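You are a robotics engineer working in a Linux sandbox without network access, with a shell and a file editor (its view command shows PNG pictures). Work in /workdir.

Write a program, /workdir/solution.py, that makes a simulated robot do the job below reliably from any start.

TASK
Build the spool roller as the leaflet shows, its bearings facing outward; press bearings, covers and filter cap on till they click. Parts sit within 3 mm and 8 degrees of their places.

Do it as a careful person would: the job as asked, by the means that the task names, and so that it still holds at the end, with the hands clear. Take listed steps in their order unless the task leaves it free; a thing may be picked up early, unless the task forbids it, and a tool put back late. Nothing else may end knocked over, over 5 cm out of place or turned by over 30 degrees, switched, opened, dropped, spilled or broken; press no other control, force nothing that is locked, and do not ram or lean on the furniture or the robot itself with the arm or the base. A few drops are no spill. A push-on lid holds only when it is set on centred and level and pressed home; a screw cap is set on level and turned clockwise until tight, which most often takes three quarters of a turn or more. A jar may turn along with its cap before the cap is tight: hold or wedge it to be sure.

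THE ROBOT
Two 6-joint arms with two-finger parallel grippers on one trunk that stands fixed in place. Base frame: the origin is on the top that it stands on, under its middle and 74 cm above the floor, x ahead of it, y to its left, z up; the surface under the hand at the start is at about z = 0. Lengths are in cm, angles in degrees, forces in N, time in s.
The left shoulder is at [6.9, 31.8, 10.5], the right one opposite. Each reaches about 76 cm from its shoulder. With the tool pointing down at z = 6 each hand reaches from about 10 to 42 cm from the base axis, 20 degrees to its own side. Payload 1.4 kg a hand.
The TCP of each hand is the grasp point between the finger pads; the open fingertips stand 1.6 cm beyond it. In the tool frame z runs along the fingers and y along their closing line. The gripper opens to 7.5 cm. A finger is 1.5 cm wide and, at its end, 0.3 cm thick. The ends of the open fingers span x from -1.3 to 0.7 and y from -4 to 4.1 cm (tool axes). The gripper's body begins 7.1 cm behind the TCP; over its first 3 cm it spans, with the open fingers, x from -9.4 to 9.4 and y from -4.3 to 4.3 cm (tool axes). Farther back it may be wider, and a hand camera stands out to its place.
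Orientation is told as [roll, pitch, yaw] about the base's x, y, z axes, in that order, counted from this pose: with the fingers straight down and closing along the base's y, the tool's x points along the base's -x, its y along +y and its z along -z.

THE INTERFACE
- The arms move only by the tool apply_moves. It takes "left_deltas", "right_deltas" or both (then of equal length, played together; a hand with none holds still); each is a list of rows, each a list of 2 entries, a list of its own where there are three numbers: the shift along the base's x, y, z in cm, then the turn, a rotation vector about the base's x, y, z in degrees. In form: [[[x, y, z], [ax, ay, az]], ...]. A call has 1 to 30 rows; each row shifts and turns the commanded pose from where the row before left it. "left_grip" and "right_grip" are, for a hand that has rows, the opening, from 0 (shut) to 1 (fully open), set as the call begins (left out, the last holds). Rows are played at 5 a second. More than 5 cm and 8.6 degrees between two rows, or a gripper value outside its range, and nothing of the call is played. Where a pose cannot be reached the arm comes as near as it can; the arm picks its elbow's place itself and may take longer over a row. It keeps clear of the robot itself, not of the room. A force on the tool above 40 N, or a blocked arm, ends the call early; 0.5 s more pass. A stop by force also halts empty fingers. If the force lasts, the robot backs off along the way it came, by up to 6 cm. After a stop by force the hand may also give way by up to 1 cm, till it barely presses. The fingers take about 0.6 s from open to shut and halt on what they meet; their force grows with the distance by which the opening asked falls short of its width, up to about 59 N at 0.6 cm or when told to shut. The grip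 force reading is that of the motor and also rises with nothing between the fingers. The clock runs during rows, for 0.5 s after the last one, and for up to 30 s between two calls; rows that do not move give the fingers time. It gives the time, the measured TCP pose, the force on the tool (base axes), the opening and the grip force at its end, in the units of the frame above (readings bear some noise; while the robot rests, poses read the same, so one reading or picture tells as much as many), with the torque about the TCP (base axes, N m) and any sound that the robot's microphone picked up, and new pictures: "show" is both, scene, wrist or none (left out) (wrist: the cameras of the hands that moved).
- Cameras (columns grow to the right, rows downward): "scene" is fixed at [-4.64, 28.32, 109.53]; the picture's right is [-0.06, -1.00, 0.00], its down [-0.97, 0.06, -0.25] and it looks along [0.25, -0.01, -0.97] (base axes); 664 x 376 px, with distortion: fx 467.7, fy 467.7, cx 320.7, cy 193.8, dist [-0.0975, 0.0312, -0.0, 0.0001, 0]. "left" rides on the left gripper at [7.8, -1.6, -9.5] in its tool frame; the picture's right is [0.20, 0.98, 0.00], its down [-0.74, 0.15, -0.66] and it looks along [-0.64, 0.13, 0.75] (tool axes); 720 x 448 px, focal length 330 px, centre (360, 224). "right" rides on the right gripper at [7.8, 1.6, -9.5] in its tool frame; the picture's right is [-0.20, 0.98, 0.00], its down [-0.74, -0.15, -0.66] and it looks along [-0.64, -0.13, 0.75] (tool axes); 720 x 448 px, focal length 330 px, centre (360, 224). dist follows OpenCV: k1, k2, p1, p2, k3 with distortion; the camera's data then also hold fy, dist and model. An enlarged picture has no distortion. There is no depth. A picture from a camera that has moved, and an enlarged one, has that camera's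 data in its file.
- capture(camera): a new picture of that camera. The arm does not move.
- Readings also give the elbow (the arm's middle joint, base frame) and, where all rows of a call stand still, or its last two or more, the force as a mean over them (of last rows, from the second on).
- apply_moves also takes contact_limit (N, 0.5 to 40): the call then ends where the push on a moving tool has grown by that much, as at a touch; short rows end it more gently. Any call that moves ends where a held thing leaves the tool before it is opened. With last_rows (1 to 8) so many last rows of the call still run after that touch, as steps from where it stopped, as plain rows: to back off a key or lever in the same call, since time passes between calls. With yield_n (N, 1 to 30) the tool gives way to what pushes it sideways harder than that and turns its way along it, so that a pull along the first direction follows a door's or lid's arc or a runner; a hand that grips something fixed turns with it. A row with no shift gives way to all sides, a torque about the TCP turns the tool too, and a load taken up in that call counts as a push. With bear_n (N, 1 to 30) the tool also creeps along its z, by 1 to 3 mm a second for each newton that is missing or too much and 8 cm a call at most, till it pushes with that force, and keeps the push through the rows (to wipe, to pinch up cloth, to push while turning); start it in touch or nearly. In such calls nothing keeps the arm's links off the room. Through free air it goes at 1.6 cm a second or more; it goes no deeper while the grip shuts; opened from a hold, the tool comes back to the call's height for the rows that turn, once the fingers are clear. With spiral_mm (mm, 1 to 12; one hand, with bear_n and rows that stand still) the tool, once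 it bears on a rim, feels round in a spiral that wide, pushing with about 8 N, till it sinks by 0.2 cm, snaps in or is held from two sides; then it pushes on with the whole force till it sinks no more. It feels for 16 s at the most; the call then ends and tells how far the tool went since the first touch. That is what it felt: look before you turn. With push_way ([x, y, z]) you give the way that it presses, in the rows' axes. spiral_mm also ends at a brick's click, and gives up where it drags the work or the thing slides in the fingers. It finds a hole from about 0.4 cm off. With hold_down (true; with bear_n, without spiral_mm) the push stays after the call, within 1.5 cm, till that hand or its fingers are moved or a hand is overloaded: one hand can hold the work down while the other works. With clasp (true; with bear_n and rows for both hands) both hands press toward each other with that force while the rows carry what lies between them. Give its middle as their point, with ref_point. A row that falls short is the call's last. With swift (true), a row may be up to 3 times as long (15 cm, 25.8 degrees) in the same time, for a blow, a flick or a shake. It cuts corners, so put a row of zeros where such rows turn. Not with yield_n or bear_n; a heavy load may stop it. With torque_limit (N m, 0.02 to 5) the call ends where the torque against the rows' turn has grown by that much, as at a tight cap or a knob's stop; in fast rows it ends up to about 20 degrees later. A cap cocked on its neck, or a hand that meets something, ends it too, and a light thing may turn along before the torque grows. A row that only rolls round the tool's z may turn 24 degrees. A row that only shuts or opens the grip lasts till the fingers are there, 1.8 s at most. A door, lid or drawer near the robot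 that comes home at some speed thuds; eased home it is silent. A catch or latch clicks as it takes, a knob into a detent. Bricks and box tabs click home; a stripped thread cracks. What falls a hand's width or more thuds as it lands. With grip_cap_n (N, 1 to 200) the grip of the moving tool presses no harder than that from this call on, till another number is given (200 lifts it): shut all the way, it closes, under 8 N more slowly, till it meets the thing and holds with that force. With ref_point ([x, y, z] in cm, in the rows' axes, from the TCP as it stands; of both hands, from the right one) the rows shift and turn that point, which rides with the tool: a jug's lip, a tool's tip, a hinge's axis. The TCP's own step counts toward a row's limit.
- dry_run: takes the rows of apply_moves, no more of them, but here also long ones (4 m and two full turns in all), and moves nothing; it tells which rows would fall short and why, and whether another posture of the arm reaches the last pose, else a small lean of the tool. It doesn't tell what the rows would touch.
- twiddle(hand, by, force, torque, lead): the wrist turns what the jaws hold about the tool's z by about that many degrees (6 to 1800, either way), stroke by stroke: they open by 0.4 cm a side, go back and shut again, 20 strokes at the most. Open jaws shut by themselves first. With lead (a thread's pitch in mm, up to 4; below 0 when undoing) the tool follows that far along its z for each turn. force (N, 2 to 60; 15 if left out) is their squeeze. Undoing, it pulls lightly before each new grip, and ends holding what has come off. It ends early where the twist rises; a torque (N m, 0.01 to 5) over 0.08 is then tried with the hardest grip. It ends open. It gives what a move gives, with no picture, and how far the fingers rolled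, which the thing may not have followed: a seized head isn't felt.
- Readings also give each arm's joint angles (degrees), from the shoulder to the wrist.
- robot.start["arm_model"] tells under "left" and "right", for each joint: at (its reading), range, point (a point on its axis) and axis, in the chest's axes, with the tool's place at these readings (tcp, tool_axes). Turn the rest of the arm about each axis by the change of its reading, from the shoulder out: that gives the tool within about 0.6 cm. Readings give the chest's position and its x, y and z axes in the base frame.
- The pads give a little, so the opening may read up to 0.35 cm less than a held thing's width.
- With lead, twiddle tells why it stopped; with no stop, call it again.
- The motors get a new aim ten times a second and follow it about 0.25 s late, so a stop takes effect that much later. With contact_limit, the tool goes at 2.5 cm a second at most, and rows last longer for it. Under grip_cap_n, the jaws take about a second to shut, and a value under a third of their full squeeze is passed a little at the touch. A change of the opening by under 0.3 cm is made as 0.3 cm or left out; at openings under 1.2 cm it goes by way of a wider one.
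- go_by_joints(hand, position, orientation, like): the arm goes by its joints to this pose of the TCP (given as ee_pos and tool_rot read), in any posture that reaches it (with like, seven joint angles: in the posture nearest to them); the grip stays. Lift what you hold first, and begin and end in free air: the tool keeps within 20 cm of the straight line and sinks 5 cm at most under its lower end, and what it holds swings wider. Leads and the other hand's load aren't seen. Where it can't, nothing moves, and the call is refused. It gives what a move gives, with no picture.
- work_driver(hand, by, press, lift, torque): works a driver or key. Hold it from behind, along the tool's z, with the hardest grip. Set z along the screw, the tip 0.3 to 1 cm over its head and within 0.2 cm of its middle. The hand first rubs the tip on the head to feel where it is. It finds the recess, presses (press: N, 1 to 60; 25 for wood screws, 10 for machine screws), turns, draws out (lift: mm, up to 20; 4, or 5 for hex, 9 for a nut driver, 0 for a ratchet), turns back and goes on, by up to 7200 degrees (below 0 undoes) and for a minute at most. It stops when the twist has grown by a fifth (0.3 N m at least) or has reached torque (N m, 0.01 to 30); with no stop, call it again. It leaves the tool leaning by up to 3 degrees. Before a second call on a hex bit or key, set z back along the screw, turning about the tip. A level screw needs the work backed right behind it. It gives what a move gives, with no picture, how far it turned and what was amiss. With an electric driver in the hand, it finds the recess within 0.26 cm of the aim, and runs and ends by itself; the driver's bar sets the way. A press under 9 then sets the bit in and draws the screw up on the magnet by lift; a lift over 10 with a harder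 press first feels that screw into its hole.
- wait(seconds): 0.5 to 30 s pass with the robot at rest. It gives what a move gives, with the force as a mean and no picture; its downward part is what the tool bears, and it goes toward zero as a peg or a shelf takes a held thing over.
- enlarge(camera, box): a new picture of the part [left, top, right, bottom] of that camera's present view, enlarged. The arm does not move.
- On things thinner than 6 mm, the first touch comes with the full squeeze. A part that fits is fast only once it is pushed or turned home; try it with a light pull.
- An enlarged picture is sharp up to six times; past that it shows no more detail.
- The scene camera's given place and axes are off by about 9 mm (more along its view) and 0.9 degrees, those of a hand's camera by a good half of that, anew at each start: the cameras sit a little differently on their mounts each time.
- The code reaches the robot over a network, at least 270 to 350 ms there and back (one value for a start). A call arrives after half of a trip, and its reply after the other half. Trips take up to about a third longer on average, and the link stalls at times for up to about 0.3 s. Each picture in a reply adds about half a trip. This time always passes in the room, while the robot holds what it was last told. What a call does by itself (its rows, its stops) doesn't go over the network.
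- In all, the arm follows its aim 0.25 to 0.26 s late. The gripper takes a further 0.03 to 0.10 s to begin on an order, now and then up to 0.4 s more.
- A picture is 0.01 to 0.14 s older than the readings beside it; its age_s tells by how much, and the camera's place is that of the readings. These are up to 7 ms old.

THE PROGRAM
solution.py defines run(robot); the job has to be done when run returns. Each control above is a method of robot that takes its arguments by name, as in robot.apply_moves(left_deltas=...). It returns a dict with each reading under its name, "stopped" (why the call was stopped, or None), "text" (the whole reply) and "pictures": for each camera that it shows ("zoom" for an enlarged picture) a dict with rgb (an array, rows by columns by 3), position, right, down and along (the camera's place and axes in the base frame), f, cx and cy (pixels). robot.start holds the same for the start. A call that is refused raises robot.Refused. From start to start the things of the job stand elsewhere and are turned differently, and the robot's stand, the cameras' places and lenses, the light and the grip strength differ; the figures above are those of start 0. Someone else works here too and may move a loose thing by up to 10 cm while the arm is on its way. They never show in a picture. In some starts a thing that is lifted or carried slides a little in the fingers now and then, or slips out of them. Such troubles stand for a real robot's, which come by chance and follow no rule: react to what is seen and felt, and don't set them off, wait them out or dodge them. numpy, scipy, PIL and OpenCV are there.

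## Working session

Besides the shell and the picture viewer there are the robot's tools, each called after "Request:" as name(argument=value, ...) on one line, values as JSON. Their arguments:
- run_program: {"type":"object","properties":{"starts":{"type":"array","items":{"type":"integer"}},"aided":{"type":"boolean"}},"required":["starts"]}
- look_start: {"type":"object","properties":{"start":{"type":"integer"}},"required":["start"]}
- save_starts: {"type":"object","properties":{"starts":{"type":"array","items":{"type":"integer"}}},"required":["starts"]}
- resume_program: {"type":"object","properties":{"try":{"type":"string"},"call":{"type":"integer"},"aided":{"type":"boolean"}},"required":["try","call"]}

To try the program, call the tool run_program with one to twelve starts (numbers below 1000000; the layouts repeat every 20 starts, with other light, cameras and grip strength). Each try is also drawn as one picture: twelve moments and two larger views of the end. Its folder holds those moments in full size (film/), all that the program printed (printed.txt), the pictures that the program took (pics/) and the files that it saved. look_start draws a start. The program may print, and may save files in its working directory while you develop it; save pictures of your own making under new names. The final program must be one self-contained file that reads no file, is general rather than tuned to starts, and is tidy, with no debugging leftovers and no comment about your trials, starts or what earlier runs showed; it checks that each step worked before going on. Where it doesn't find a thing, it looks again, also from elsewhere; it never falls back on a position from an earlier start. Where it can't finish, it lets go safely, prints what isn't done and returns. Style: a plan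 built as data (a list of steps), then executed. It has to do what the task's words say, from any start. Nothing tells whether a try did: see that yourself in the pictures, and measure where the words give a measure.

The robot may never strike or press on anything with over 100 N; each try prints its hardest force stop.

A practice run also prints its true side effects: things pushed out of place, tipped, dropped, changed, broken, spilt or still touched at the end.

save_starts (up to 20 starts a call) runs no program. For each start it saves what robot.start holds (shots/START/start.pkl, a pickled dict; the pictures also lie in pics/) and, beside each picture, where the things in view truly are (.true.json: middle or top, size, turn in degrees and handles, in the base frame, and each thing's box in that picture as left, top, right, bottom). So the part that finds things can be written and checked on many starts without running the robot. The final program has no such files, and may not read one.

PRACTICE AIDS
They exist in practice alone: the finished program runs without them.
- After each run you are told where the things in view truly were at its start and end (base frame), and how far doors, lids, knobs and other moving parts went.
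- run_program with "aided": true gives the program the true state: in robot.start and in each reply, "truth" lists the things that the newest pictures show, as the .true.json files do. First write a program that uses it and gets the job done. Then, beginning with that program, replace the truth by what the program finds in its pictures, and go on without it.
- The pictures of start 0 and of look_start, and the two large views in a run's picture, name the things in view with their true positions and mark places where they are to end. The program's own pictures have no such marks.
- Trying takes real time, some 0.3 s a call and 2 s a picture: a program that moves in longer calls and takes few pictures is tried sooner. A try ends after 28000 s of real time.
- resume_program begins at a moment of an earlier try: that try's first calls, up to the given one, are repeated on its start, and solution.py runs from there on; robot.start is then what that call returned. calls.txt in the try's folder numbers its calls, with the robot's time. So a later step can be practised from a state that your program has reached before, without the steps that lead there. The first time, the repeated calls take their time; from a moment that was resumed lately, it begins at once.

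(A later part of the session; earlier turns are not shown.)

```bash
cd /workdir && cat src/10_geom.py src/20_mesh.py src/25_parts.py src/30_vision.py | tail -c +29001; cat src/40_arm.py src/45_grasps.py
```

```text
dles, 1.8)
        ahead = apply(inv(picture.eye), places)
        areas = stats[:, cv2.CC_STAT_AREA] * (ahead[:, 2] / picture.focal) ** 2 * ahead[:, 2] / size(ahead)
        found += [((labels == k).astype(np.uint8), places[k]) for k in range(1, count)
                  if least < areas[k] < most and size(ahead[k]) < 50
                  and all(size(places[k] - place) > 0.15 * np.sqrt(most) for _, place in found)]
    return found


def shows_proper_face(picture, cover):
    """A cover's outline is much the same from both sides, but only its back is plain."""
    side = np.sign(apply(inv(cover), picture.eye[:3, 3])[2])
    grid = [[(x, y, 0.22 * side) for y in np.linspace(-1, 1, 10)] for x in np.linspace(-3, 3, 30)]
    pixels = picture.pixels(apply(cover, grid))
    shade, shown = sample(picture.smooth(1.6), pixels)[..., 1], sample(picture.open_view(), pixels)
    contrast = np.percentile((abs(np.diff(shade)) * shown[:, 1:] * shown[:, :-1]).max(1), 60)
    return (contrast > 12) == (side > 0)


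def locate_loose(picture, kind, guess, slack):
    """Like `locate`, for a thing that may lie any way up. Much else looks like a bearing seen squarely on its edge."""
    where, sure = locate(picture, kind, guess, slack)
    if kind == "cover" and not shows_proper_face(picture, where):
        sure *= 0.7
    if kind == "bearing" and abs(unit(apply(inv(where), picture.eye[:3, 3]))[2]) < 0.12:
        sure *= 0.4
    return where, sure


# How a thing may lie: its tilt, and how readily that is believed.
RESTS = {"cheek": {0: 1, 90: 0.9, 153: 0.95, 226: 0.9, 270: 0.9}, "cover": {0: 1, 90: 0.9, 134: 0.95, 180: 1},
         "bearing": {0: 1, 90: 0.7}, "plug": {0: 1, 90: 1}, "cup": {0: 1, 60: 1, 90: 1, 180: 0.9},
         "cap": {0: 1, 25: 1, 90: 0.85, 180: 1}, "base": {0: 1}}


def identify(picture, kind, patch, place, tries):
    """The pose of a thing of this kind that best explains the patch, and how sure that is, from 0 to 1."""
    clear, small = picture.open_view()[::2, ::2], patch[::2, ::2]
    slack = {"base": (0.7, 3), "cheek": (0.7, 8), "cover": (0.7, 10)}.get(kind, (0.7, 12))
    is_round = kind in ("bearing", "plug", "cup", "cap")
    results = []
    for tilt, belief in RESTS[kind].items():
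        guesses = []
        is_even = kind in ("bearing", "plug") or kind == "cover" and tilt % 180 == 0
        yaws = range(0, 180 if is_even else 360, 30 if is_round else 12)
        for yaw in [0] if is_round and tilt % 180 == 0 else yaws:
            where = pose(place * [1, 1, kind != "base"], turn(yaw * Z) @ turn(tilt * X))
            for _ in range(4):
                drawn = picture.silhouette(SHAPES[kind], where, 2) * clear
                if drawn.any():
                    where = pose(place - picture.ground(2 * middle_of(drawn), place[2])) @ where
            guesses.append(((drawn & small).sum() / max((drawn | small).sum(), 1), where))
        guesses.sort(key=lambda guess: -guess[0])
        for k in range(tries):
            where, sure = locate_loose(picture, kind, guesses[k % len(guesses)][1], slack)
            results.append((where, sure * belief))
    return max(results, key=lambda result: result[1])


# ---------------------------------------------------------------- the arms and the room they need

SIDE = {"left": 1, "right": -1}
OTHER = {"left": "right", "right": "left"}
JOINT_LOW, JOINT_HIGH = np.array([-148, -88, 2, -88, 2, -118]), np.array([173, 118, 175, 88, 178, 118])
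UPPER_ARM, FOREARM, WRIST_DROP = 26.4, np.array([24.5, 0, 6]), 7.395
WRIST = np.array([-4.4, 0, -16.64])     # in tool axes


def shoulder(side):
    return np.array([6, 30 * SIDE[side], 10.5])


def joints_for(side, tool):
    """The six joint angles for a pose of the tool, or for each of many. NaN where it is out of reach."""
    sign, axes = SIDE[side], tool[..., :3, :3]
    x, y, z = np.moveaxis(tool[..., :3, 3] + axes @ WRIST - shoulder(side), -1, 0)
    swing = np.arctan2(y, x)
    cos, sin = np.cos(swing)[..., None], np.sin(swing)[..., None]
    outward, sideways = cos * axes[..., 0, :] + sin * axes[..., 1, :], cos * axes[..., 1, :] - sin * axes[..., 0, :]
    pitch = np.arctan2(-outward[..., 2], -axes[..., 2, 2])
    bend, roll = np.arcsin(np.clip(sideways[..., 2], -1, 1)), np.arctan2(-sideways[..., 0], sideways[..., 1])
    out, up = np.hypot(x, y) - 2 + WRIST_DROP * np.sin(pitch), z + WRIST_DROP * np.cos(pitch)
    forearm = size(FOREARM)
    with np.errstate(invalid="ignore"):
        fold = np.arccos((out ** 2 + up ** 2 - UPPER_ARM ** 2 - forearm ** 2) / (2 * UPPER_ARM * forearm))
    lift = np.arctan2(out, up) - np.arctan2(forearm * np.sin(fold), UPPER_ARM + forearm * np.cos(fold))
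    fold = fold + np.arctan2(FOREARM[2], FOREARM[0])
    return np.degrees(np.stack([-sign * swing, lift, fold, pitch + np.pi - lift - fold,
                                np.pi / 2 + sign * bend, sign * roll], -1))


def joint_room(joints):
    """How far each joint is from its nearer stop."""
    return np.nan_to_num(np.minimum(joints - JOINT_LOW, JOINT_HIGH - joints), nan=-99.0)


def links_for(side, joints):
    """The poses of the upper arm, the forearm, the wrist link and the tool."""
    sign = SIDE[side]
    upper = pose(shoulder(side), turn(-sign * joints[0] * Z)) @ pose(2 * X, turn(joints[1] * Y))
    fore = upper @ pose(UPPER_ARM * Z, turn((joints[2] - 90) * Y))
    wrist = fore @ pose(FOREARM, turn((joints[3] - 90) * Y))
    rolled = pose(-WRIST_DROP * Z, turn(sign * (joints[4] - 90) * X) @ turn(sign * joints[5] * Z) @ turn(180 * Y))
    return upper, fore, wrist, wrist @ rolled @ pose(-WRIST)


def chain(first, last, count):
    """A row of balls; a ball is x, y, z and radius."""
    return np.linspace(first, last, count)


def carried(where, balls):
    """The balls at a pose, or at each of many poses in turn."""
    places = balls[:, :3] @ np.swapaxes(where[..., :3, :3], -1, -2) + where[..., None, :3, 3]
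    return np.c_[places.reshape(-1, 3), np.resize(balls[:, 3], places.size // 3)]


LINK_BALLS = [chain((0, 0, 0, 5), (0, 0, UPPER_ARM, 5), 6),
              chain((5, 0, 6, 4), (*FOREARM, 4), 6),
              np.array([(4, 0, -2, 3), (4, 0, -WRIST_DROP, 3.4), (7.5, 0, -WRIST_DROP, 3.4)])]


@lru_cache(None)
def hand_balls(opening):
    """Balls that fill the fingers, the gripper's body and the camera, in tool axes, with room for a lean."""
    fingers, z = [], TIP[2] - 0.15
    while z > -7.5:
        front, back, inner, outer = (np.interp(z, FINGER[:, 0], column) for column in FINGER.T[1:])
        r, back = (outer - inner) / 2, min(back, np.interp(z, (-6.2, 0), (-9.6, 0)))
        count = int((front - back) / (2 * r)) + 1
        fingers += [chain((back + r, side * (opening / 2 + inner + r), z, r),
                          (front - r, side * (opening / 2 + inner + r), z, r), count) for side in (1, -1)]
        z -= 1.7 * r
    body = [chain((-8, y, -8.6, 1.8), (-0.6, y, -8.6, 1.8), 4) for y in (-3, 0, 3)]
    motors = [chain((-4.4, 0, -11, 3.4), (-4.4, 0, -17.5, 3.4), 3), [(-8, 0, -11.5, 2.4)]]
    camera = [chain((9, -1.6, -11.2, 1.9), (9, 1.6, -11.2, 1.9), 2), chain((0, 0, -13, 1), (6.5, 0, -12, 1.8), 4)]
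    balls = np.concatenate(fingers + body + motors + camera)
    balls[:, 3] += 0.03 * size(balls[:, :3] - TIP)
    return balls


def arm_balls(side, joints, hand):
    """All balls of an arm at these angles; `hand` holds those that ride with the tool."""
    return np.concatenate([carried(link, balls) for link, balls in zip(links_for(side, joints), LINK_BALLS + [hand])])


def gap_between(balls, others):
    return (cdist(balls[:, :3], others[:, :3]) - balls[:, 3:] - others[:, 3]).min()


Box = namedtuple("Box", "where half corner")     # its upright edges are rounded by `corner`


def gap_to_boxes(balls, boxes):
    """For each ball, the gap to the nearest box."""
    where, half, corner = (np.array(column) for column in zip(*boxes))
    beyond = np.abs((balls[None, :, :3] - where[:, None, :3, 3]) @ where[:, :3, :3]) - half[:, None]
    x, y, z = beyond[..., 0] + corner[:, None], beyond[..., 1] + corner[:, None], beyond[..., 2]

    def joined(a, b):
        return np.hypot(np.maximum(a, 0), np.maximum(b, 0)) + np.minimum(np.maximum(a, b), 0)

    return joined(joined(x, y) - corner[:, None], z).min(0) - balls[:, 3]


def boxes_of(kind, where):
    boxes = []
    for piece in SHAPES[kind].pieces:
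        low, high = piece.min(0), piece.max(0)
        half = (high - low) / 2
        is_round = abs(half[0] - half[1]) < 0.01
        boxes.append(Box(where @ pose(low + half), half, half[0] * is_round))
    return boxes


@lru_cache(None)
def balls_of(kind):
    """Balls round the edges of a part."""
    ends = SHAPES[kind].ends
    points = np.linspace(ends[:, 0], ends[:, 1], 12).reshape(-1, 3)
    points = points[np.unique(np.rint(points / 1.2), axis=0, return_index=True)[1]]
    return np.c_[points, np.full(len(points), 0.2)]


BENCH = Box(pose((30, 0, -10)), (99, 150, 11.5), 0)     # as high as the boards on it
CAMERA_STAND = [Box(pose((0, 0, 0)), (5.5, 5.5, 11), 5.5), Box(pose((-2, 0, 40)), (4, 4, 40), 4)]
FEET = [Box(pose(shoulder(side) * [1, 1, 0]), (6, 11.5, 9), 0) for side in SIDE]


def own_gap(balls):
    """The gap between an arm's hand and its upper arm or its foot."""
    hand = balls[sum(map(len, LINK_BALLS)):]
    return min(gap_between(hand, balls[:4]), gap_to_boxes(hand, FEET).min())


def find_way(start, goal, room, wanted):
    """Joint angles to pass through, so that `room(joints)` stays above `wanted`, or grows from a tight end.
    Detours keep near the robot if they can."""
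    tight = [min(wanted, room(end) - 0.3) for end in (start, goal)]

    def is_free(a, b):
        shares = np.linspace(0, 1, int(np.abs(b - a).max() / 4) + 2)
        for share in sorted(shares, key=lambda s: (4 * s + 0.1) % 1):
            at = a + (b - a) * share
            least = min(wanted, *(low + 0.04 * np.abs(at - end).max() for low, end in zip(tight, (start, goal))))
            if room(at) < least:
                return False
        return True

    def strays(via, leeway):
        *ends, tool = (links_for("left", joints)[-1] for joints in (start, goal, via))
        limits = np.max([end[::2, 3] for end in ends] + [(32, 20)], 0) + leeway     # ahead and up
        return (tool[::2, 3] > limits).any() or not np.allclose(joints_for("left", tool), via)

    if is_free(start, goal):
        return [goal]
    trees = [[[start]], [[goal]]]
    for draw in range(600):
        spread = min(1, 0.25 + draw / 60) * np.array([25, 15, 20, 25, 25, 30])
        via = start + (goal - start) * RANDOM.random(6) + RANDOM.normal([0, -5, -5, 0, 0, 0], spread)
        via = np.clip(via, JOINT_LOW + 10, JOINT_HIGH - 10)
        if strays(via, draw / 40):
            continue
        nearest = [min(tree, key=lambda way: size(way[-1] - via) + 25 * len(way)) for tree in trees]
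        linked = [room(via) > wanted and is_free(way[-1], via) for way in nearest]
        if all(linked):
            return nearest[0][1:] + [via] + nearest[1][::-1]
        for tree, way, link in zip(trees, nearest, linked):
            tree += [way + [via]] * int(link)
    return None


# ---------------------------------------------------------------- grasps and hand-overs

# `tool` is the hand's pose in the part's frame, `width` what the fingers then span, `gap` their opening on the way.
Grasp = namedtuple("Grasp", "name tool width gap cost")


def grasps_at(name, tip, along, closing, width, gap, cost=0.0, rolls=(0, 180), yaws=(0,), leans=(0,)):
    """Grasps with the finger ends at `tip`: rolled about the hand's z, leant about its y, yawed about the part's z."""
    return [Grasp(name, spin(yaw * Z) @ frame(tip, closing, along) @ spin(roll * Z)
                  @ pose((0.005 * lean, 0, -0.007 * abs(lean)), turn(lean * Y)) @ pose(-TIP),
                  width, gap, cost + abs(lean) / 4) for lean in leans for yaw in yaws for roll in rolls]


def round_grasps(top, bottom, side):
    """Each argument is the height of the finger ends on the part's axis, and the part's width there."""
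    grasps = (grasps_at("mount", top[0] * Z, -Z, Y, top[1], top[1] + 1.4, rolls=ALL_ROUND, leans=LEANS)
              + grasps_at("bottom", bottom[0] * Z, Z, Y, bottom[1], bottom[1] + 1.4, rolls=ALL_ROUND, leans=LEANS))
    for along in (turn(lean * Y) @ -X for lean in (0, -30, 30)):
        grasps += grasps_at("side", side[0] * Z + 0.6 * along, along, Y, side[1], side[1] + 1.4, yaws=ALL_ROUND)
    return grasps


LEANS = (0, -25, 25)
ALL_ROUND = range(0, 360, 30)
GRASPS = {
    "cheek": (grasps_at("mount", (0, -0.6, 0), -Y, Z, 0.6, 2.4)
              + grasps_at("edges", (0, -0.85, -0.18), -Z, Y, 4.9, 6.1, leans=LEANS)
              + grasps_at("back", (0, -0.85, 0.25), Z, Y, 4.9, 6.1)
              + grasps_at("tab", (0, -1.9, 0), Y, Z, 0.6, 2.0, cost=6)
              + [grasp for end in (-1, 1) for grasp in
                 grasps_at("pin", (end * PIN_X, 0, 0.58), -Z, X, 0.72, 2.4, cost=15, leans=LEANS)
                 + grasps_at("wing", (end * 3.9, -0.1, 0.25), Z, Y, 3.4, 4.6, cost=6)
                 + grasps_at("corner", (end * 3.2, -1.0, 0), (-end, 1, 0), Z, 0.6, 2.4)]),
    "cover": (grasps_at("mount", (0, -0.4, 0.42), -Y, Z, 1.3, 2.6, yaws=(0, 180))
              + grasps_at("rib", (2.0, 0, 0.4), -Z, Y, 1.2, 2.4, yaws=(0, 180), leans=LEANS)
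              + grasps_at("edges", (3.8, 0, -0.14), -Z, Y, 2.8, 4.2, cost=4, yaws=(0, 180), leans=LEANS)
              + grasps_at("back", (3.3, 0, 0.3), Z, Y, 2.8, 4.2, yaws=(0, 180))
              + grasps_at("end", (3.4, 0, 0), -X, Z, 0.47, 2.2, yaws=(0, 180))
              + [grasp for end in (-1, 1) for grasp in
                 grasps_at("wing", (end * 4.2, 0, 0), -Y, Z, 0.47, 1.6, cost=6, yaws=(0, 180))]
              + grasps_at("narrow", (0, 0.1, 0.42), -Y, Z, 1.3, 1.85, cost=15, yaws=(0, 180))),
    "bearing": (grasps_at("mount", (0.6, 0, 0), -X, Z, 0.7, 1.9, yaws=ALL_ROUND)
                + grasps_at("lying", -0.27 * Z, -Z, Y, 2.2, 3.6, rolls=ALL_ROUND, leans=LEANS)
                + grasps_at("lying", 0.27 * Z, Z, Y, 2.2, 3.6, rolls=ALL_ROUND, leans=LEANS)),
    "cup": round_grasps((-0.05, 2.8), (-0.55, 1.8), (0.2, 2.8)),
    "plug": round_grasps((0.5, 2.0), (-0.5, 2.0), (0, 2.0)),
    "cap": round_grasps((-0.3, 3.1), (-0.2, 3.1), (-0.2, 3.1)),
}
BACK_OFF = 4.5       # a hand comes in straight from this far
MEETING_SPOT, MEETING_LOW, MEETING_HIGH = (16, 2), np.array([11, -10, 6.5]), np.array([36, 16, 24])


def backed(tool, distance):
    return tool @ pose(-distance * Z)


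def hands_fit(giving, taking):
    """The least gap between the hands while one comes in and shuts, and then the other opens and leaves."""
    return min(gap_between(carried(holder.tool, hand_balls(holder.width)),
                           carried(backed(mover.tool, distance), hand_balls(opening)))
               for holder, mover in ((giving, taking), (taking, giving))
               for distance, opening in [(0, mover.width)] + [(far, mover.gap) for far in (0, 0.6, 1.5, BACK_OFF)])


def find_meeting(kind, grasps, boxes, rounds=4):
    """A low pose of the part at which both hands have their grasps (a dict by side), and its cost."""
    def reach_cost(parts):
        cost = parts[:, 2, 3] + 0.25 * size(parts[:, :2, 3] - MEETING_SPOT)
        for side, grasp in grasps.items():
            for distance in (0, BACK_OFF):
                room = joint_room(joints_for(side, parts @ backed(grasp.tool, distance)))
                cost += 0.02 * (np.maximum(18 - room, 0) ** 2).sum(1) + 100 * (room.min(1) < 5)
        return cost

    def room_cost(parts):
        balls = np.concatenate([balls_of(kind)] + [carried(backed(grasp.tool, distance), hand_balls(grasp.gap)[-50:])
                                                   for grasp in grasps.values() for distance in (0, BACK_OFF)])
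        gaps = gap_to_boxes(carried(parts, balls), boxes).reshape(len(parts), -1).min(1)
        return 4 * np.maximum(3 - gaps, 0) + 100 * (gaps < 1.2)

    def scattered(places, turns):
        parts = np.tile(np.eye(4), (len(places), 1, 1))
        parts[:, :3, 3], parts[:, :3, :3] = places, turns
        return parts

    parts = scattered(RANDOM.uniform(MEETING_LOW, MEETING_HIGH, (8000, 3)), Rotation.random(8000, RANDOM).as_matrix())
    parts = parts[np.argsort(reach_cost(parts) - parts[:, 2, 3])[:150]]
    for spread in 0.75 ** np.arange(rounds * 2):
        costs = reach_cost(parts) + room_cost(parts)
        order = np.argsort(costs)
        best, cost = parts[order[0]], costs[order[0]]
        seeds = parts[np.repeat(order[:10], 10)]
        turns = Rotation.from_rotvec(RANDOM.normal(0, 0.2 * spread, (100, 3))).as_matrix() @ seeds[:, :3, :3]
        places = np.clip(RANDOM.normal(seeds[:, :3, 3], 3 * spread), MEETING_LOW, MEETING_HIGH)
        parts = np.r_[seeds[::10], scattered(places, turns)]
    return best, cost if cost < 100 else np.inf


@lru_cache(None)
def takers(kind, giving):
    """The grasps, by number, with which the other hand can take over from this one, each with a rough cost."""
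    options, grasps = [], GRASPS[kind]
    for number, taking in enumerate(grasps):
        spread = angle(grasps[giving].tool[:3, 2], taking.tool[:3, 2])
        gap = hands_fit(grasps[giving], taking) if spread > 55 else 0
        if gap > 0.05:
            options.append((number, 8 + taking.cost + max(0, spread - 110) / 6 + 40 * max(0, 0.4 - gap)))
    return options


def plan_route(kind, starts, toll, end_cost, boxes):
    """The best chain of holds (side, grasp number) from one of the `starts` (cost, hold); or None.
    `toll(hold)` is the cost of taking a hold, `end_cost(route)` that of ending with this route."""
    queue, routes, reached = [(cost + toll(hold), [hold]) for cost, hold in starts], [], set()
    heapq.heapify(queue)

    @lru_cache(None)
    def meeting_cost(*holds):
        return find_meeting(kind, {side: GRASPS[kind][number] for side, number in holds}, boxes, 2)[1]

    while queue and len(routes) < 8:
        cost, route = heapq.heappop(queue)
        total = cost + end_cost(route)
        for pair in zip(route, route[1:]):
            total += meeting_cost(*pair) if total < np.inf else 0
        if total < np.inf:
            routes.append((total, route))
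        elif len(route) < 3 and route[-1] not in reached:
            reached.add(route[-1])
            side, number = route[-1]
            for taking, more in takers(kind, number):
                heapq.heappush(queue, (cost + more + toll((OTHER[side], taking)), route + [(OTHER[side], taking)]))
    return min(routes)[1] if routes else None
```

```bash
cd /workdir && cat src/50_hand.py src/60_bench.py
```

```text
# ---------------------------------------------------------------- one hand

class Setback(Exception):
    """Something did not go as it should; the step is tried again."""


class DeadEnd(Exception):
    """The job cannot be finished."""


class Thing:
    def __init__(self, kind, where, sure=1.0):
        self.kind, self.where, self.sure = kind, where, sure

    @property
    def place(self):
        return self.where[:3, 3]

    @property
    def outline(self):
        return apply(self.where, SHAPES[self.kind].corners)


FULL_OPENING = 7.5


def tool_reading(reply, side):
    axes = Rotation.from_euler("xyz", reply[side + "_tool_rot"], degrees=True).as_matrix()
    return pose(reply[side + "_ee_pos"], axes @ turn(180 * Y))


class Hand:
    """An arm with its gripper and camera. `tool` is its pose as read, `aim` as commanded."""

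    def __init__(self, bench, side):
        self.bench, self.robot, self.side = bench, bench.robot, side
        self.read(self.robot.start)
        self.aim = self.tool
        self.load, self.held, self.grasp = None, None, None     # a thing, its pose in tool axes, the grasp's number
        self.trusts_hold = True                                 # not after the load has failed to go in
        self.way_back = []                                      # poses that lead out of a tight place, last first
        shot = self.robot.start["pictures"][side]
        axes = Rotation.from_matrix(np.column_stack([shot["right"], shot["down"], shot["along"]])).as_matrix()
        self.lens = Picture(shot, inv(self.tool) @ pose(shot["position"], axes), wood_tint(shot["rgb"]))

    @property
    def other(self):
        return self.bench.hands[OTHER[self.side]]

    def read(self, reply):
        self.tool, self.width = tool_reading(reply, self.side), reply[self.side + "_grip_width"]

    def balls(self, opening=None):
        balls = hand_balls(round(self.width if opening is None else opening, 1))
        return np.r_[balls, carried(self.held, balls_of(self.load.kind))] if self.load else balls

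    def play(self, aims, opening=None, **options):
        """Commands these poses, one a row. A stop that was not asked for is a setback."""
        if opening is not None:
            options[self.side + "_grip"] = float(np.clip(opening / FULL_OPENING, 0, 1))
        for first in range(0, len(aims), 30):
            some = aims[first:first + 30]
            rows = [step_between(a, b).reshape(2, 3).tolist() for a, b in zip([self.aim] + some, some)]
            reply = self.bench.listen(self.robot.apply_moves(**{self.side + "_deltas": rows}, **options))
            miss = step_between(tool_reading(reply, self.side), some[-1])
            fell_short = "out of reach" in reply["text"] and (size(miss[:3]) > 1.2 or size(miss[3:]) > 5)
            trouble = reply["stopped"] or fell_short and f"the {self.side} hand fell short"
            if "left the tool" in str(trouble):     # if it truly has, the fingers now shut
                still = np.zeros((8, 2, 3)).tolist()
                reply = self.bench.listen(self.robot.apply_moves(left_deltas=still, right_deltas=still))
            self.read(reply)
            self.other.read(reply)
            self.aim = self.tool if trouble else some[-1]
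            for hand in (self, self.other):
                if hand.load and hand.width < 0.15:
                    hand.lose_load()
            if trouble and not {"contact_limit", "grip_cap_n"} & set(options):
                raise Setback(trouble)

    def lose_load(self):
        thing, self.load = self.load, None
        thing.where = pose((self.tool @ self.held)[:3, 3] * [1, 1, 0] + Z)
        self.bench.loose.append(thing)
        raise Setback(f"the {thing.kind} slipped out of the {self.side} hand")

    def glide(self, goal, pace=1.5, **options):
        """Goes straight to `goal`, `pace` cm a row."""
        step = step_between(self.aim, goal)
        count = int(max(size(step[:3]) / pace, size(step[3:]) / min(8, 5 * pace))) + 1
        self.play([nudged(self.aim, step * (k + 1) / count) for k in range(count)] + [goal], **options)

    def settle(self, goal, tolerance=0.1):
        """Goes to `goal` and makes up for what the joints' friction leaves over, but does not force its way.
        The tolerance may differ along the tool's axes."""
        for attempt in range(4):
            miss = step_between(self.tool, goal)
            if size(miss[:3] @ goal[:3, :3] / tolerance) < 1 and size(miss[3:]) < 10 * np.max(tolerance):
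                break
            lead = step_between(self.tool, self.aim) * (attempt > 0 or size(miss[:3]) < 0.8)
            self.glide(nudged(goal, lead / max(1, size(lead[:3]) / 0.7)), 1)

    def grip(self, opening, force=200):
        self.play([self.aim] * 2, opening, grip_cap_n=force)

    def room(self, boxes, opening=None, alone=False):
        """A function that gives the least gap round this arm at given joint angles."""
        hand = self.balls(opening)
        other = arm_balls(self.other.side, joints_for(self.other.side, self.other.tool), self.other.balls())

        def gap(joints):
            balls = arm_balls(self.side, joints, hand)
            to_other = np.inf if alone else gap_between(balls, other) - 1
            return min(gap_to_boxes(balls[2:], boxes).min(), to_other, own_gap(balls))

        return gap

    def travel(self, goal, opening=None):
        """Goes to `goal` round all that is in the way."""
        start, end = joints_for(self.side, self.aim), joints_for(self.side, goal)
        room = self.room(self.bench.boxes(), max(self.width, opening or 0))
        way = find_way(start, end, room, 2.5) if joint_room(end).min() > 0 else None
        if not way:
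            raise Setback(f"the {self.side} hand finds no way")
        aims = [self.aim]
        for a, b in zip([start] + way, way):
            for joints in np.linspace(a, b, int(np.abs(b - a).max() * 2) + 2):
                aim = links_for(self.side, joints)[-1]
                step = step_between(aims[-1], aim)
                if size(step[:3]) > 3 or size(step[3:]) > 6.5:
                    aims.append(aim)
        self.play(aims[1:] + [goal] * 2, opening)
        drift = step_between(self.aim, self.tool)
        self.aim = nudged(self.aim, drift * max(0.5, 1 - 0.2 / max(size(drift[:3]), 0.2)))

    def back_out(self):
        while self.way_back:
            self.glide(self.way_back.pop(), 0.8)

    def park(self):
        """Gets out of the other hand's way."""
        berth = pointing_down((24, 31 * SIDE[self.side] + 4, 14), 0)
        if size(step_between(self.tool, berth)) > 6:
            self.travel(berth)

    def look(self, points=None, margin=0.8):
        """A picture from this hand's camera, enlarged round these points if any are given."""
        if points is None:
            shot = self.bench.listen(self.robot.capture(camera=self.side))["pictures"][self.side]
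        else:
            points = apply(inv(self.tool), points)
            pixels, extent = np.clip(self.lens.pixels(points), 0, self.lens.extent), self.lens.extent
            border = 2 * margin * self.lens.focal / size(points - self.lens.eye[:3, 3]).mean()
            half = extent / 2 * np.clip(((np.ptp(pixels, axis=0) + border) / extent).max(), 1 / 6, 1)
            middle = np.clip((pixels.min(0) + pixels.max(0)) / 2, half, extent - half)
            box = np.r_[middle - half, middle + half].round().tolist()
            shot = self.bench.listen(self.robot.enlarge(camera=self.side, box=box))["pictures"]["zoom"]
        return Picture(shot, self.tool @ self.lens.eye, self.lens.tint, [(hand_shape(round(self.width, 1)), self.tool)])

    def look_past_load(self):
        return self.look().behind([(SHAPES[self.load.kind], self.tool @ self.held)] if self.load else [])

    def find_camera(self):
        """Finds how the camera sits on its mount, from the open fingers in its view."""
        fingers = fingers_shape(self.width)
        picture = self.look(apply(self.tool, fingers.corners), 0.3)
        picture.blockers = []
        seen, match, _ = fit(picture, [(fingers, pose())], self.tool, (0.5, 0.4))
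        if match < 0.5:
            raise Setback(f"the {self.side} camera does not show its fingers")
        self.lens.eye = inv(seen) @ picture.eye


# ---------------------------------------------------------------- what lies on the bench

# Where a hand goes to look round: x, y and yaw, at LOOKOUT_HEIGHT.
LOOKOUTS = {"right": [(18, -18, 10), (19, -2, 5)], "left": [(19, 59, 5), (21, 45, 5), (23, 31, 0), (20, 17, -5)]}
MORE_LOOKOUTS = [("right", 13, -6, 70), ("left", 13, 14, -75), ("left", 14, 50, 60), ("left", 29, 52, 30),
                 ("left", 32, 36, 0), ("left", 30, 20, -20), ("right", 30, -8, 30), ("right", 29, -24, 0),
                 ("right", 20, -40, -40), ("left", 23, 36, -100), ("left", 23, 26, 95), ("right", 23, -34, 95),
                 ("left", 38, 30, -100), ("left", 38, 18, 95)]
LOOKOUT_HEIGHT = 14
PAPER_STRIP = Shape(block(1.5, 4, 0, 30))     # the white cup does not stand out against the leaflet


def pointing_down(place, yaw):
    return pose(place, turn(yaw * Z) @ turn(180 * Y))


class Bench:
    """Both hands, and all that they have seen."""

    def __init__(self, robot):
        self.robot = robot
        self.hands = {side: Hand(self, side) for side in SIDE}
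        self.base, self.base_lost = None, True
        self.loose = []        # things that lie about
        self.fitted = {}       # by their steps' names: things on the base, posed in its frame
        self.paper = {}        # by strips of 4 cm in y: each x at which the leaflet's foot was seen
        self.clothes = []      # a box for each heap of them
        self.failed = Counter()     # how often each kind of thing was tried in vain with each hold
        self.snags = []             # where the finger ends were to go in those tries
        self.vain_looks = []        # things that a close look did not bear out
        self.clicks = 0
        self.surveyed = False

    def listen(self, reply):
        self.clicks += sum(str(reply.get("heard")).count(word) for word in ("snap", "click"))
        return reply

    def forget(self, thing):
        self.loose = [other for other in self.loose if other is not thing]

    def assembly(self):
        """The shapes of the base and of all that is on it, posed in its frame."""
        return [(SHAPES["base"], pose())] + [(SHAPES[thing.kind], thing.where) for thing in self.fitted.values()]

    def home_of(self, step):
        """A part's place in the base's frame. A cheek has play in its slot, and its pins move with it."""
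        return self.fitted[step.cheek.name].where @ inv(step.cheek.seat) @ step.seat if step.cheek else step.seat

    def boxes(self, without=None):
        """All that the arms must keep off: the bench, the clothes, and then the firm things."""
        if not self.surveyed:
            return [BENCH, *CAMERA_STAND, Box(pose((60, 0, 0)), (43, 150, 9), 0)]
        boxes = [BENCH, *self.clothes, *CAMERA_STAND]
        boxes += [Box(foot @ pose((10, 0, 10)), (10, 3, 20), 0) for foot in self.leaflet_strips()]
        if self.base is not None:
            boxes += boxes_of("base", self.base)
        for thing in self.fitted.values():
            boxes += boxes_of(thing.kind, self.base @ thing.where)
        return boxes + [box for thing in self.loose if thing is not without
                        for box in boxes_of(thing.kind, thing.where)]

    def leaflet_foot(self, y):
        """How far ahead the bench is free at this y."""
        strip = round(y / 4)
        if strip not in self.paper:
            return 55
        return np.median([x for other, feet in self.paper.items() if abs(other - strip) < 3 for x in feet])

    def leaflet_strips(self):
        """The pose of each strip of the leaflet, at its foot. It leans back."""
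        return [pose((self.leaflet_foot(4 * strip), 4 * strip, 0), turn(20 * Y)) for strip in self.paper]

    def note_leaflet(self, picture):
        paper = (picture.paint("paper") > 0.5).astype(np.uint8) * picture.open_view()
        paper = cv2.morphologyEx(paper, cv2.MORPH_OPEN, np.ones((3, 3), np.uint8))
        count, labels, stats, _ = cv2.connectedComponentsWithStats(grown(paper, 2))
        for label in np.flatnonzero(stats[1:, cv2.CC_STAT_AREA] > 2500) + 1:
            rows, columns = np.nonzero(labels == label)
            places = picture.ground(np.c_[columns, rows], 0)
            nearer = picture.pixels(places - 1.5 * X)[:, None]
            on_bench = np.concatenate([sample(picture.paint("wood") * picture.open_view(), nearer[k:k + 30000])[:, 0]
                                       for k in range(0, len(nearer), 30000)]) > 0.5
            places = places[on_bench & (size(places - picture.eye[:3, 3]) < 55) & (places[:, 0] > 38)]
            strips = np.rint(places[:, 1] / 4).astype(int)
            for strip in np.unique(strips):
                if (strips == strip).sum() > 20:
                    self.paper.setdefault(strip, []).append(np.median(places[strips == strip, 0]))

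    def note_clothes(self, picture):
        """Heaps of cloth are taken to be a hand's width high."""
        cloth = (np.maximum(picture.paint("denim"), picture.paint("plug")) > 0.5).astype(np.uint8) * picture.open_view()
        cloth = cv2.morphologyEx(cloth, cv2.MORPH_OPEN, np.ones((9, 9), np.uint8))
        for outline in cv2.findContours(cloth, cv2.RETR_EXTERNAL, cv2.CHAIN_APPROX_NONE)[0]:
            places = picture.ground(outline[:, 0], 3)
            places = places[size(places - picture.eye[:3, 3]) < 55, :2].astype(np.float32)
            middle, sides, yaw = cv2.minAreaRect(places)
            if min(sides) > 8:
                half = np.array(sides) / 2 - 2.5
                self.clothes.append(Box(pose((*middle, 0), turn(yaw * Z)), (*half, 8), half.min()))

    def fit_assembly(self, picture, guess, slack):
        """Fits the base with all that is on it. The cheeks may lean and rock in their slots."""
        parts, plays = self.assembly(), []
        carriers = [None] + [(STEP_NAMED[name].cheek or STEP_NAMED[name]).name for name in self.fitted]
        for cheek in (NEAR, FAR):
            if cheek.name in self.fitted:
                members = [k for k, name in enumerate(carriers) if name == cheek.name]
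                plays.append(Play(members, apply(cheek.seat, (0, -2.6, 0)), (0, 0.03, 0.08, 1.5, 3, 0.3)))
                for k in members:
                    parts[k] = (parts[k][0], cheek.seat @ inv(self.fitted[cheek.name].where) @ parts[k][1])
        base, match, parts = fit(picture, parts, guess, slack, plays)
        in_view = (picture.silhouette(SHAPES["base"], base) * picture.open_view()).sum() > (picture.focal / 4.5) ** 2
        return Fitting(base, match * (in_view and angle(base[:3, 2], Z) < 12 and abs(base[2, 3]) < 4), parts)

    def base_guesses(self, picture):
        """Where else the base may be, the likeliest first."""
        if self.surveyed:
            yield from other_guesses(picture, self.assembly(), self.base, 4, 2)
        for patch, place in patches(picture, "base"):
            if 5 < place[0] < 48:
                guess = identify(picture, "base", patch, place, 1)[0]
                for flip in (1, -1):
                    yield pose(guess[:3, 3] * [1, 1, 0], turn(heading(flip * guess[:3, 0]) * Z))

    def is_right_way_round(self, picture, fitting):
        """Only the ring tells which way round the base is. Once that is known, it is kept."""
        if self.surveyed:
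            return angle(fitting.where[:3, 0], self.base[:3, 0]) < 60
        ring = picture.pixels(apply(fitting.where, lathe([(1.5, RING_TOP)], (0, RING_Y))))
        in_view = ((ring > 0) & (ring < picture.extent)).all() and sample(picture.open_view(), ring).mean() > 0.7
        return in_view and fitting.match > 0.8

    def find_base(self, picture, slack=(1.2, 4)):
        """Finds the base where it was, or else anywhere in the picture. Tells whether it did."""
        best = self.fit_assembly(picture, self.base, slack) if self.surveyed else Fitting(None, 0, [])
        for guess in self.base_guesses(picture) if best.match < 0.74 else []:
            other = self.fit_assembly(picture, guess, (1.2, 4))
            if other.match > max(0.7, best.match + 0.04) and self.is_right_way_round(picture, other):
                best = other
        if best.match > 0.65:
            self.base = best.where
            for thing, (_, at) in zip(self.fitted.values(), best.parts[1:]):
                thing.where = at
        return best.match > 0.65

    def scan(self, hand):
        """Takes a whole picture, brings what is known up to date with it, and gives the loose things in it."""
        picture = hand.look_past_load()
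        if not self.surveyed:
            self.note_leaflet(picture)
            self.note_clothes(picture)
        if self.find_base(picture):
            self.base_lost = False
        return self.note_things(picture, {step.kind: 0 for step in PLAN if step.name not in self.fitted})

    def peer(self, hand):
        """A bearing on its edge shows little of its seal, so each small grey patch gets an enlarged look."""
        picture, places, seen = self.past_assembly(hand.look()), [], []
        for _, place in patches(picture, "steel"):
            if self.is_at_hand(picture, place) and all(size(place - other) > 1.5 for other in places):
                places.append(place)
                seen += self.note_things(hand.look([place], 2.5), ["bearing"])
        return [thing for thing in seen if thing in self.loose]

    def is_by_cheeks(self, place):
        return (abs(apply(inv(self.base), place)[:2] - (0, SLOT_Y)) < 7).all()

    def is_at_hand(self, picture, place):
        return 3 < place[0] < self.leaflet_foot(place[1]) and size(place - picture.eye[:3, 3]) < 45

    def past_assembly(self, picture):
        """The picture without the parts that are fitted."""
        return picture.behind([(SHAPES[thing.kind], self.base @ thing.where) for thing in self.fitted.values()])

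    def note_things(self, picture, kinds):
        """The things of these kinds that the picture shows. They replace what was known there."""
        picture = self.past_assembly(picture)
        off_paper, seen = picture.behind([(PAPER_STRIP, foot) for foot in self.leaflet_strips()]), []
        for kind in kinds:
            for patch, place in patches(off_paper if kind == "cup" else picture, kind):
                if self.is_at_hand(picture, place):
                    seen.append(Thing(kind, *identify(picture, kind, patch, place, 1)))
        fresh = []
        for thing in sorted(seen, key=lambda thing: -thing.sure):
            if thing.sure > SURE and all(size(thing.place[:2] - other.place[:2]) > 1.8 for other in fresh):
                fresh.append(thing)
        self.loose = fresh + [old for old in self.loose if all(
            new.kind != old.kind or size(new.place[:2] - old.place[:2]) > (3.5 if new.kind == "bearing" else 6)
            for new in fresh)]
        return fresh

    def look_round(self):
        """Yields at once, and then the hand after each look from another lookout."""
        yield None
        for side, x, y, yaw in [(side, *at) for side in LOOKOUTS for at in LOOKOUTS[side]] + 2 * MORE_LOOKOUTS:
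            hand = self.hands[side]
            with suppress(Setback):
                hand.other.park()
                lookout = pointing_down((x, y, LOOKOUT_HEIGHT), yaw + RANDOM.normal(0, 8))
                hand.travel(lookout, None if hand.load else 1.5)
                self.scan(hand)
            yield hand

    def seek_base(self):
        if all(self.base_lost for _ in self.look_round()):
            raise DeadEnd("the base is nowhere to be seen")

    def survey(self):
        for side, lookouts in LOOKOUTS.items():
            hand = self.hands[side]
            for number, (x, y, yaw) in enumerate(lookouts):
                hand.travel(pointing_down((x, y, LOOKOUT_HEIGHT), yaw), 1.5 if number else FULL_OPENING)
                if number == 0:
                    hand.find_camera()
                    hand.grip(1.5)
                self.scan(hand)
            hand.park()
        self.seek_base()
        self.surveyed = True
```

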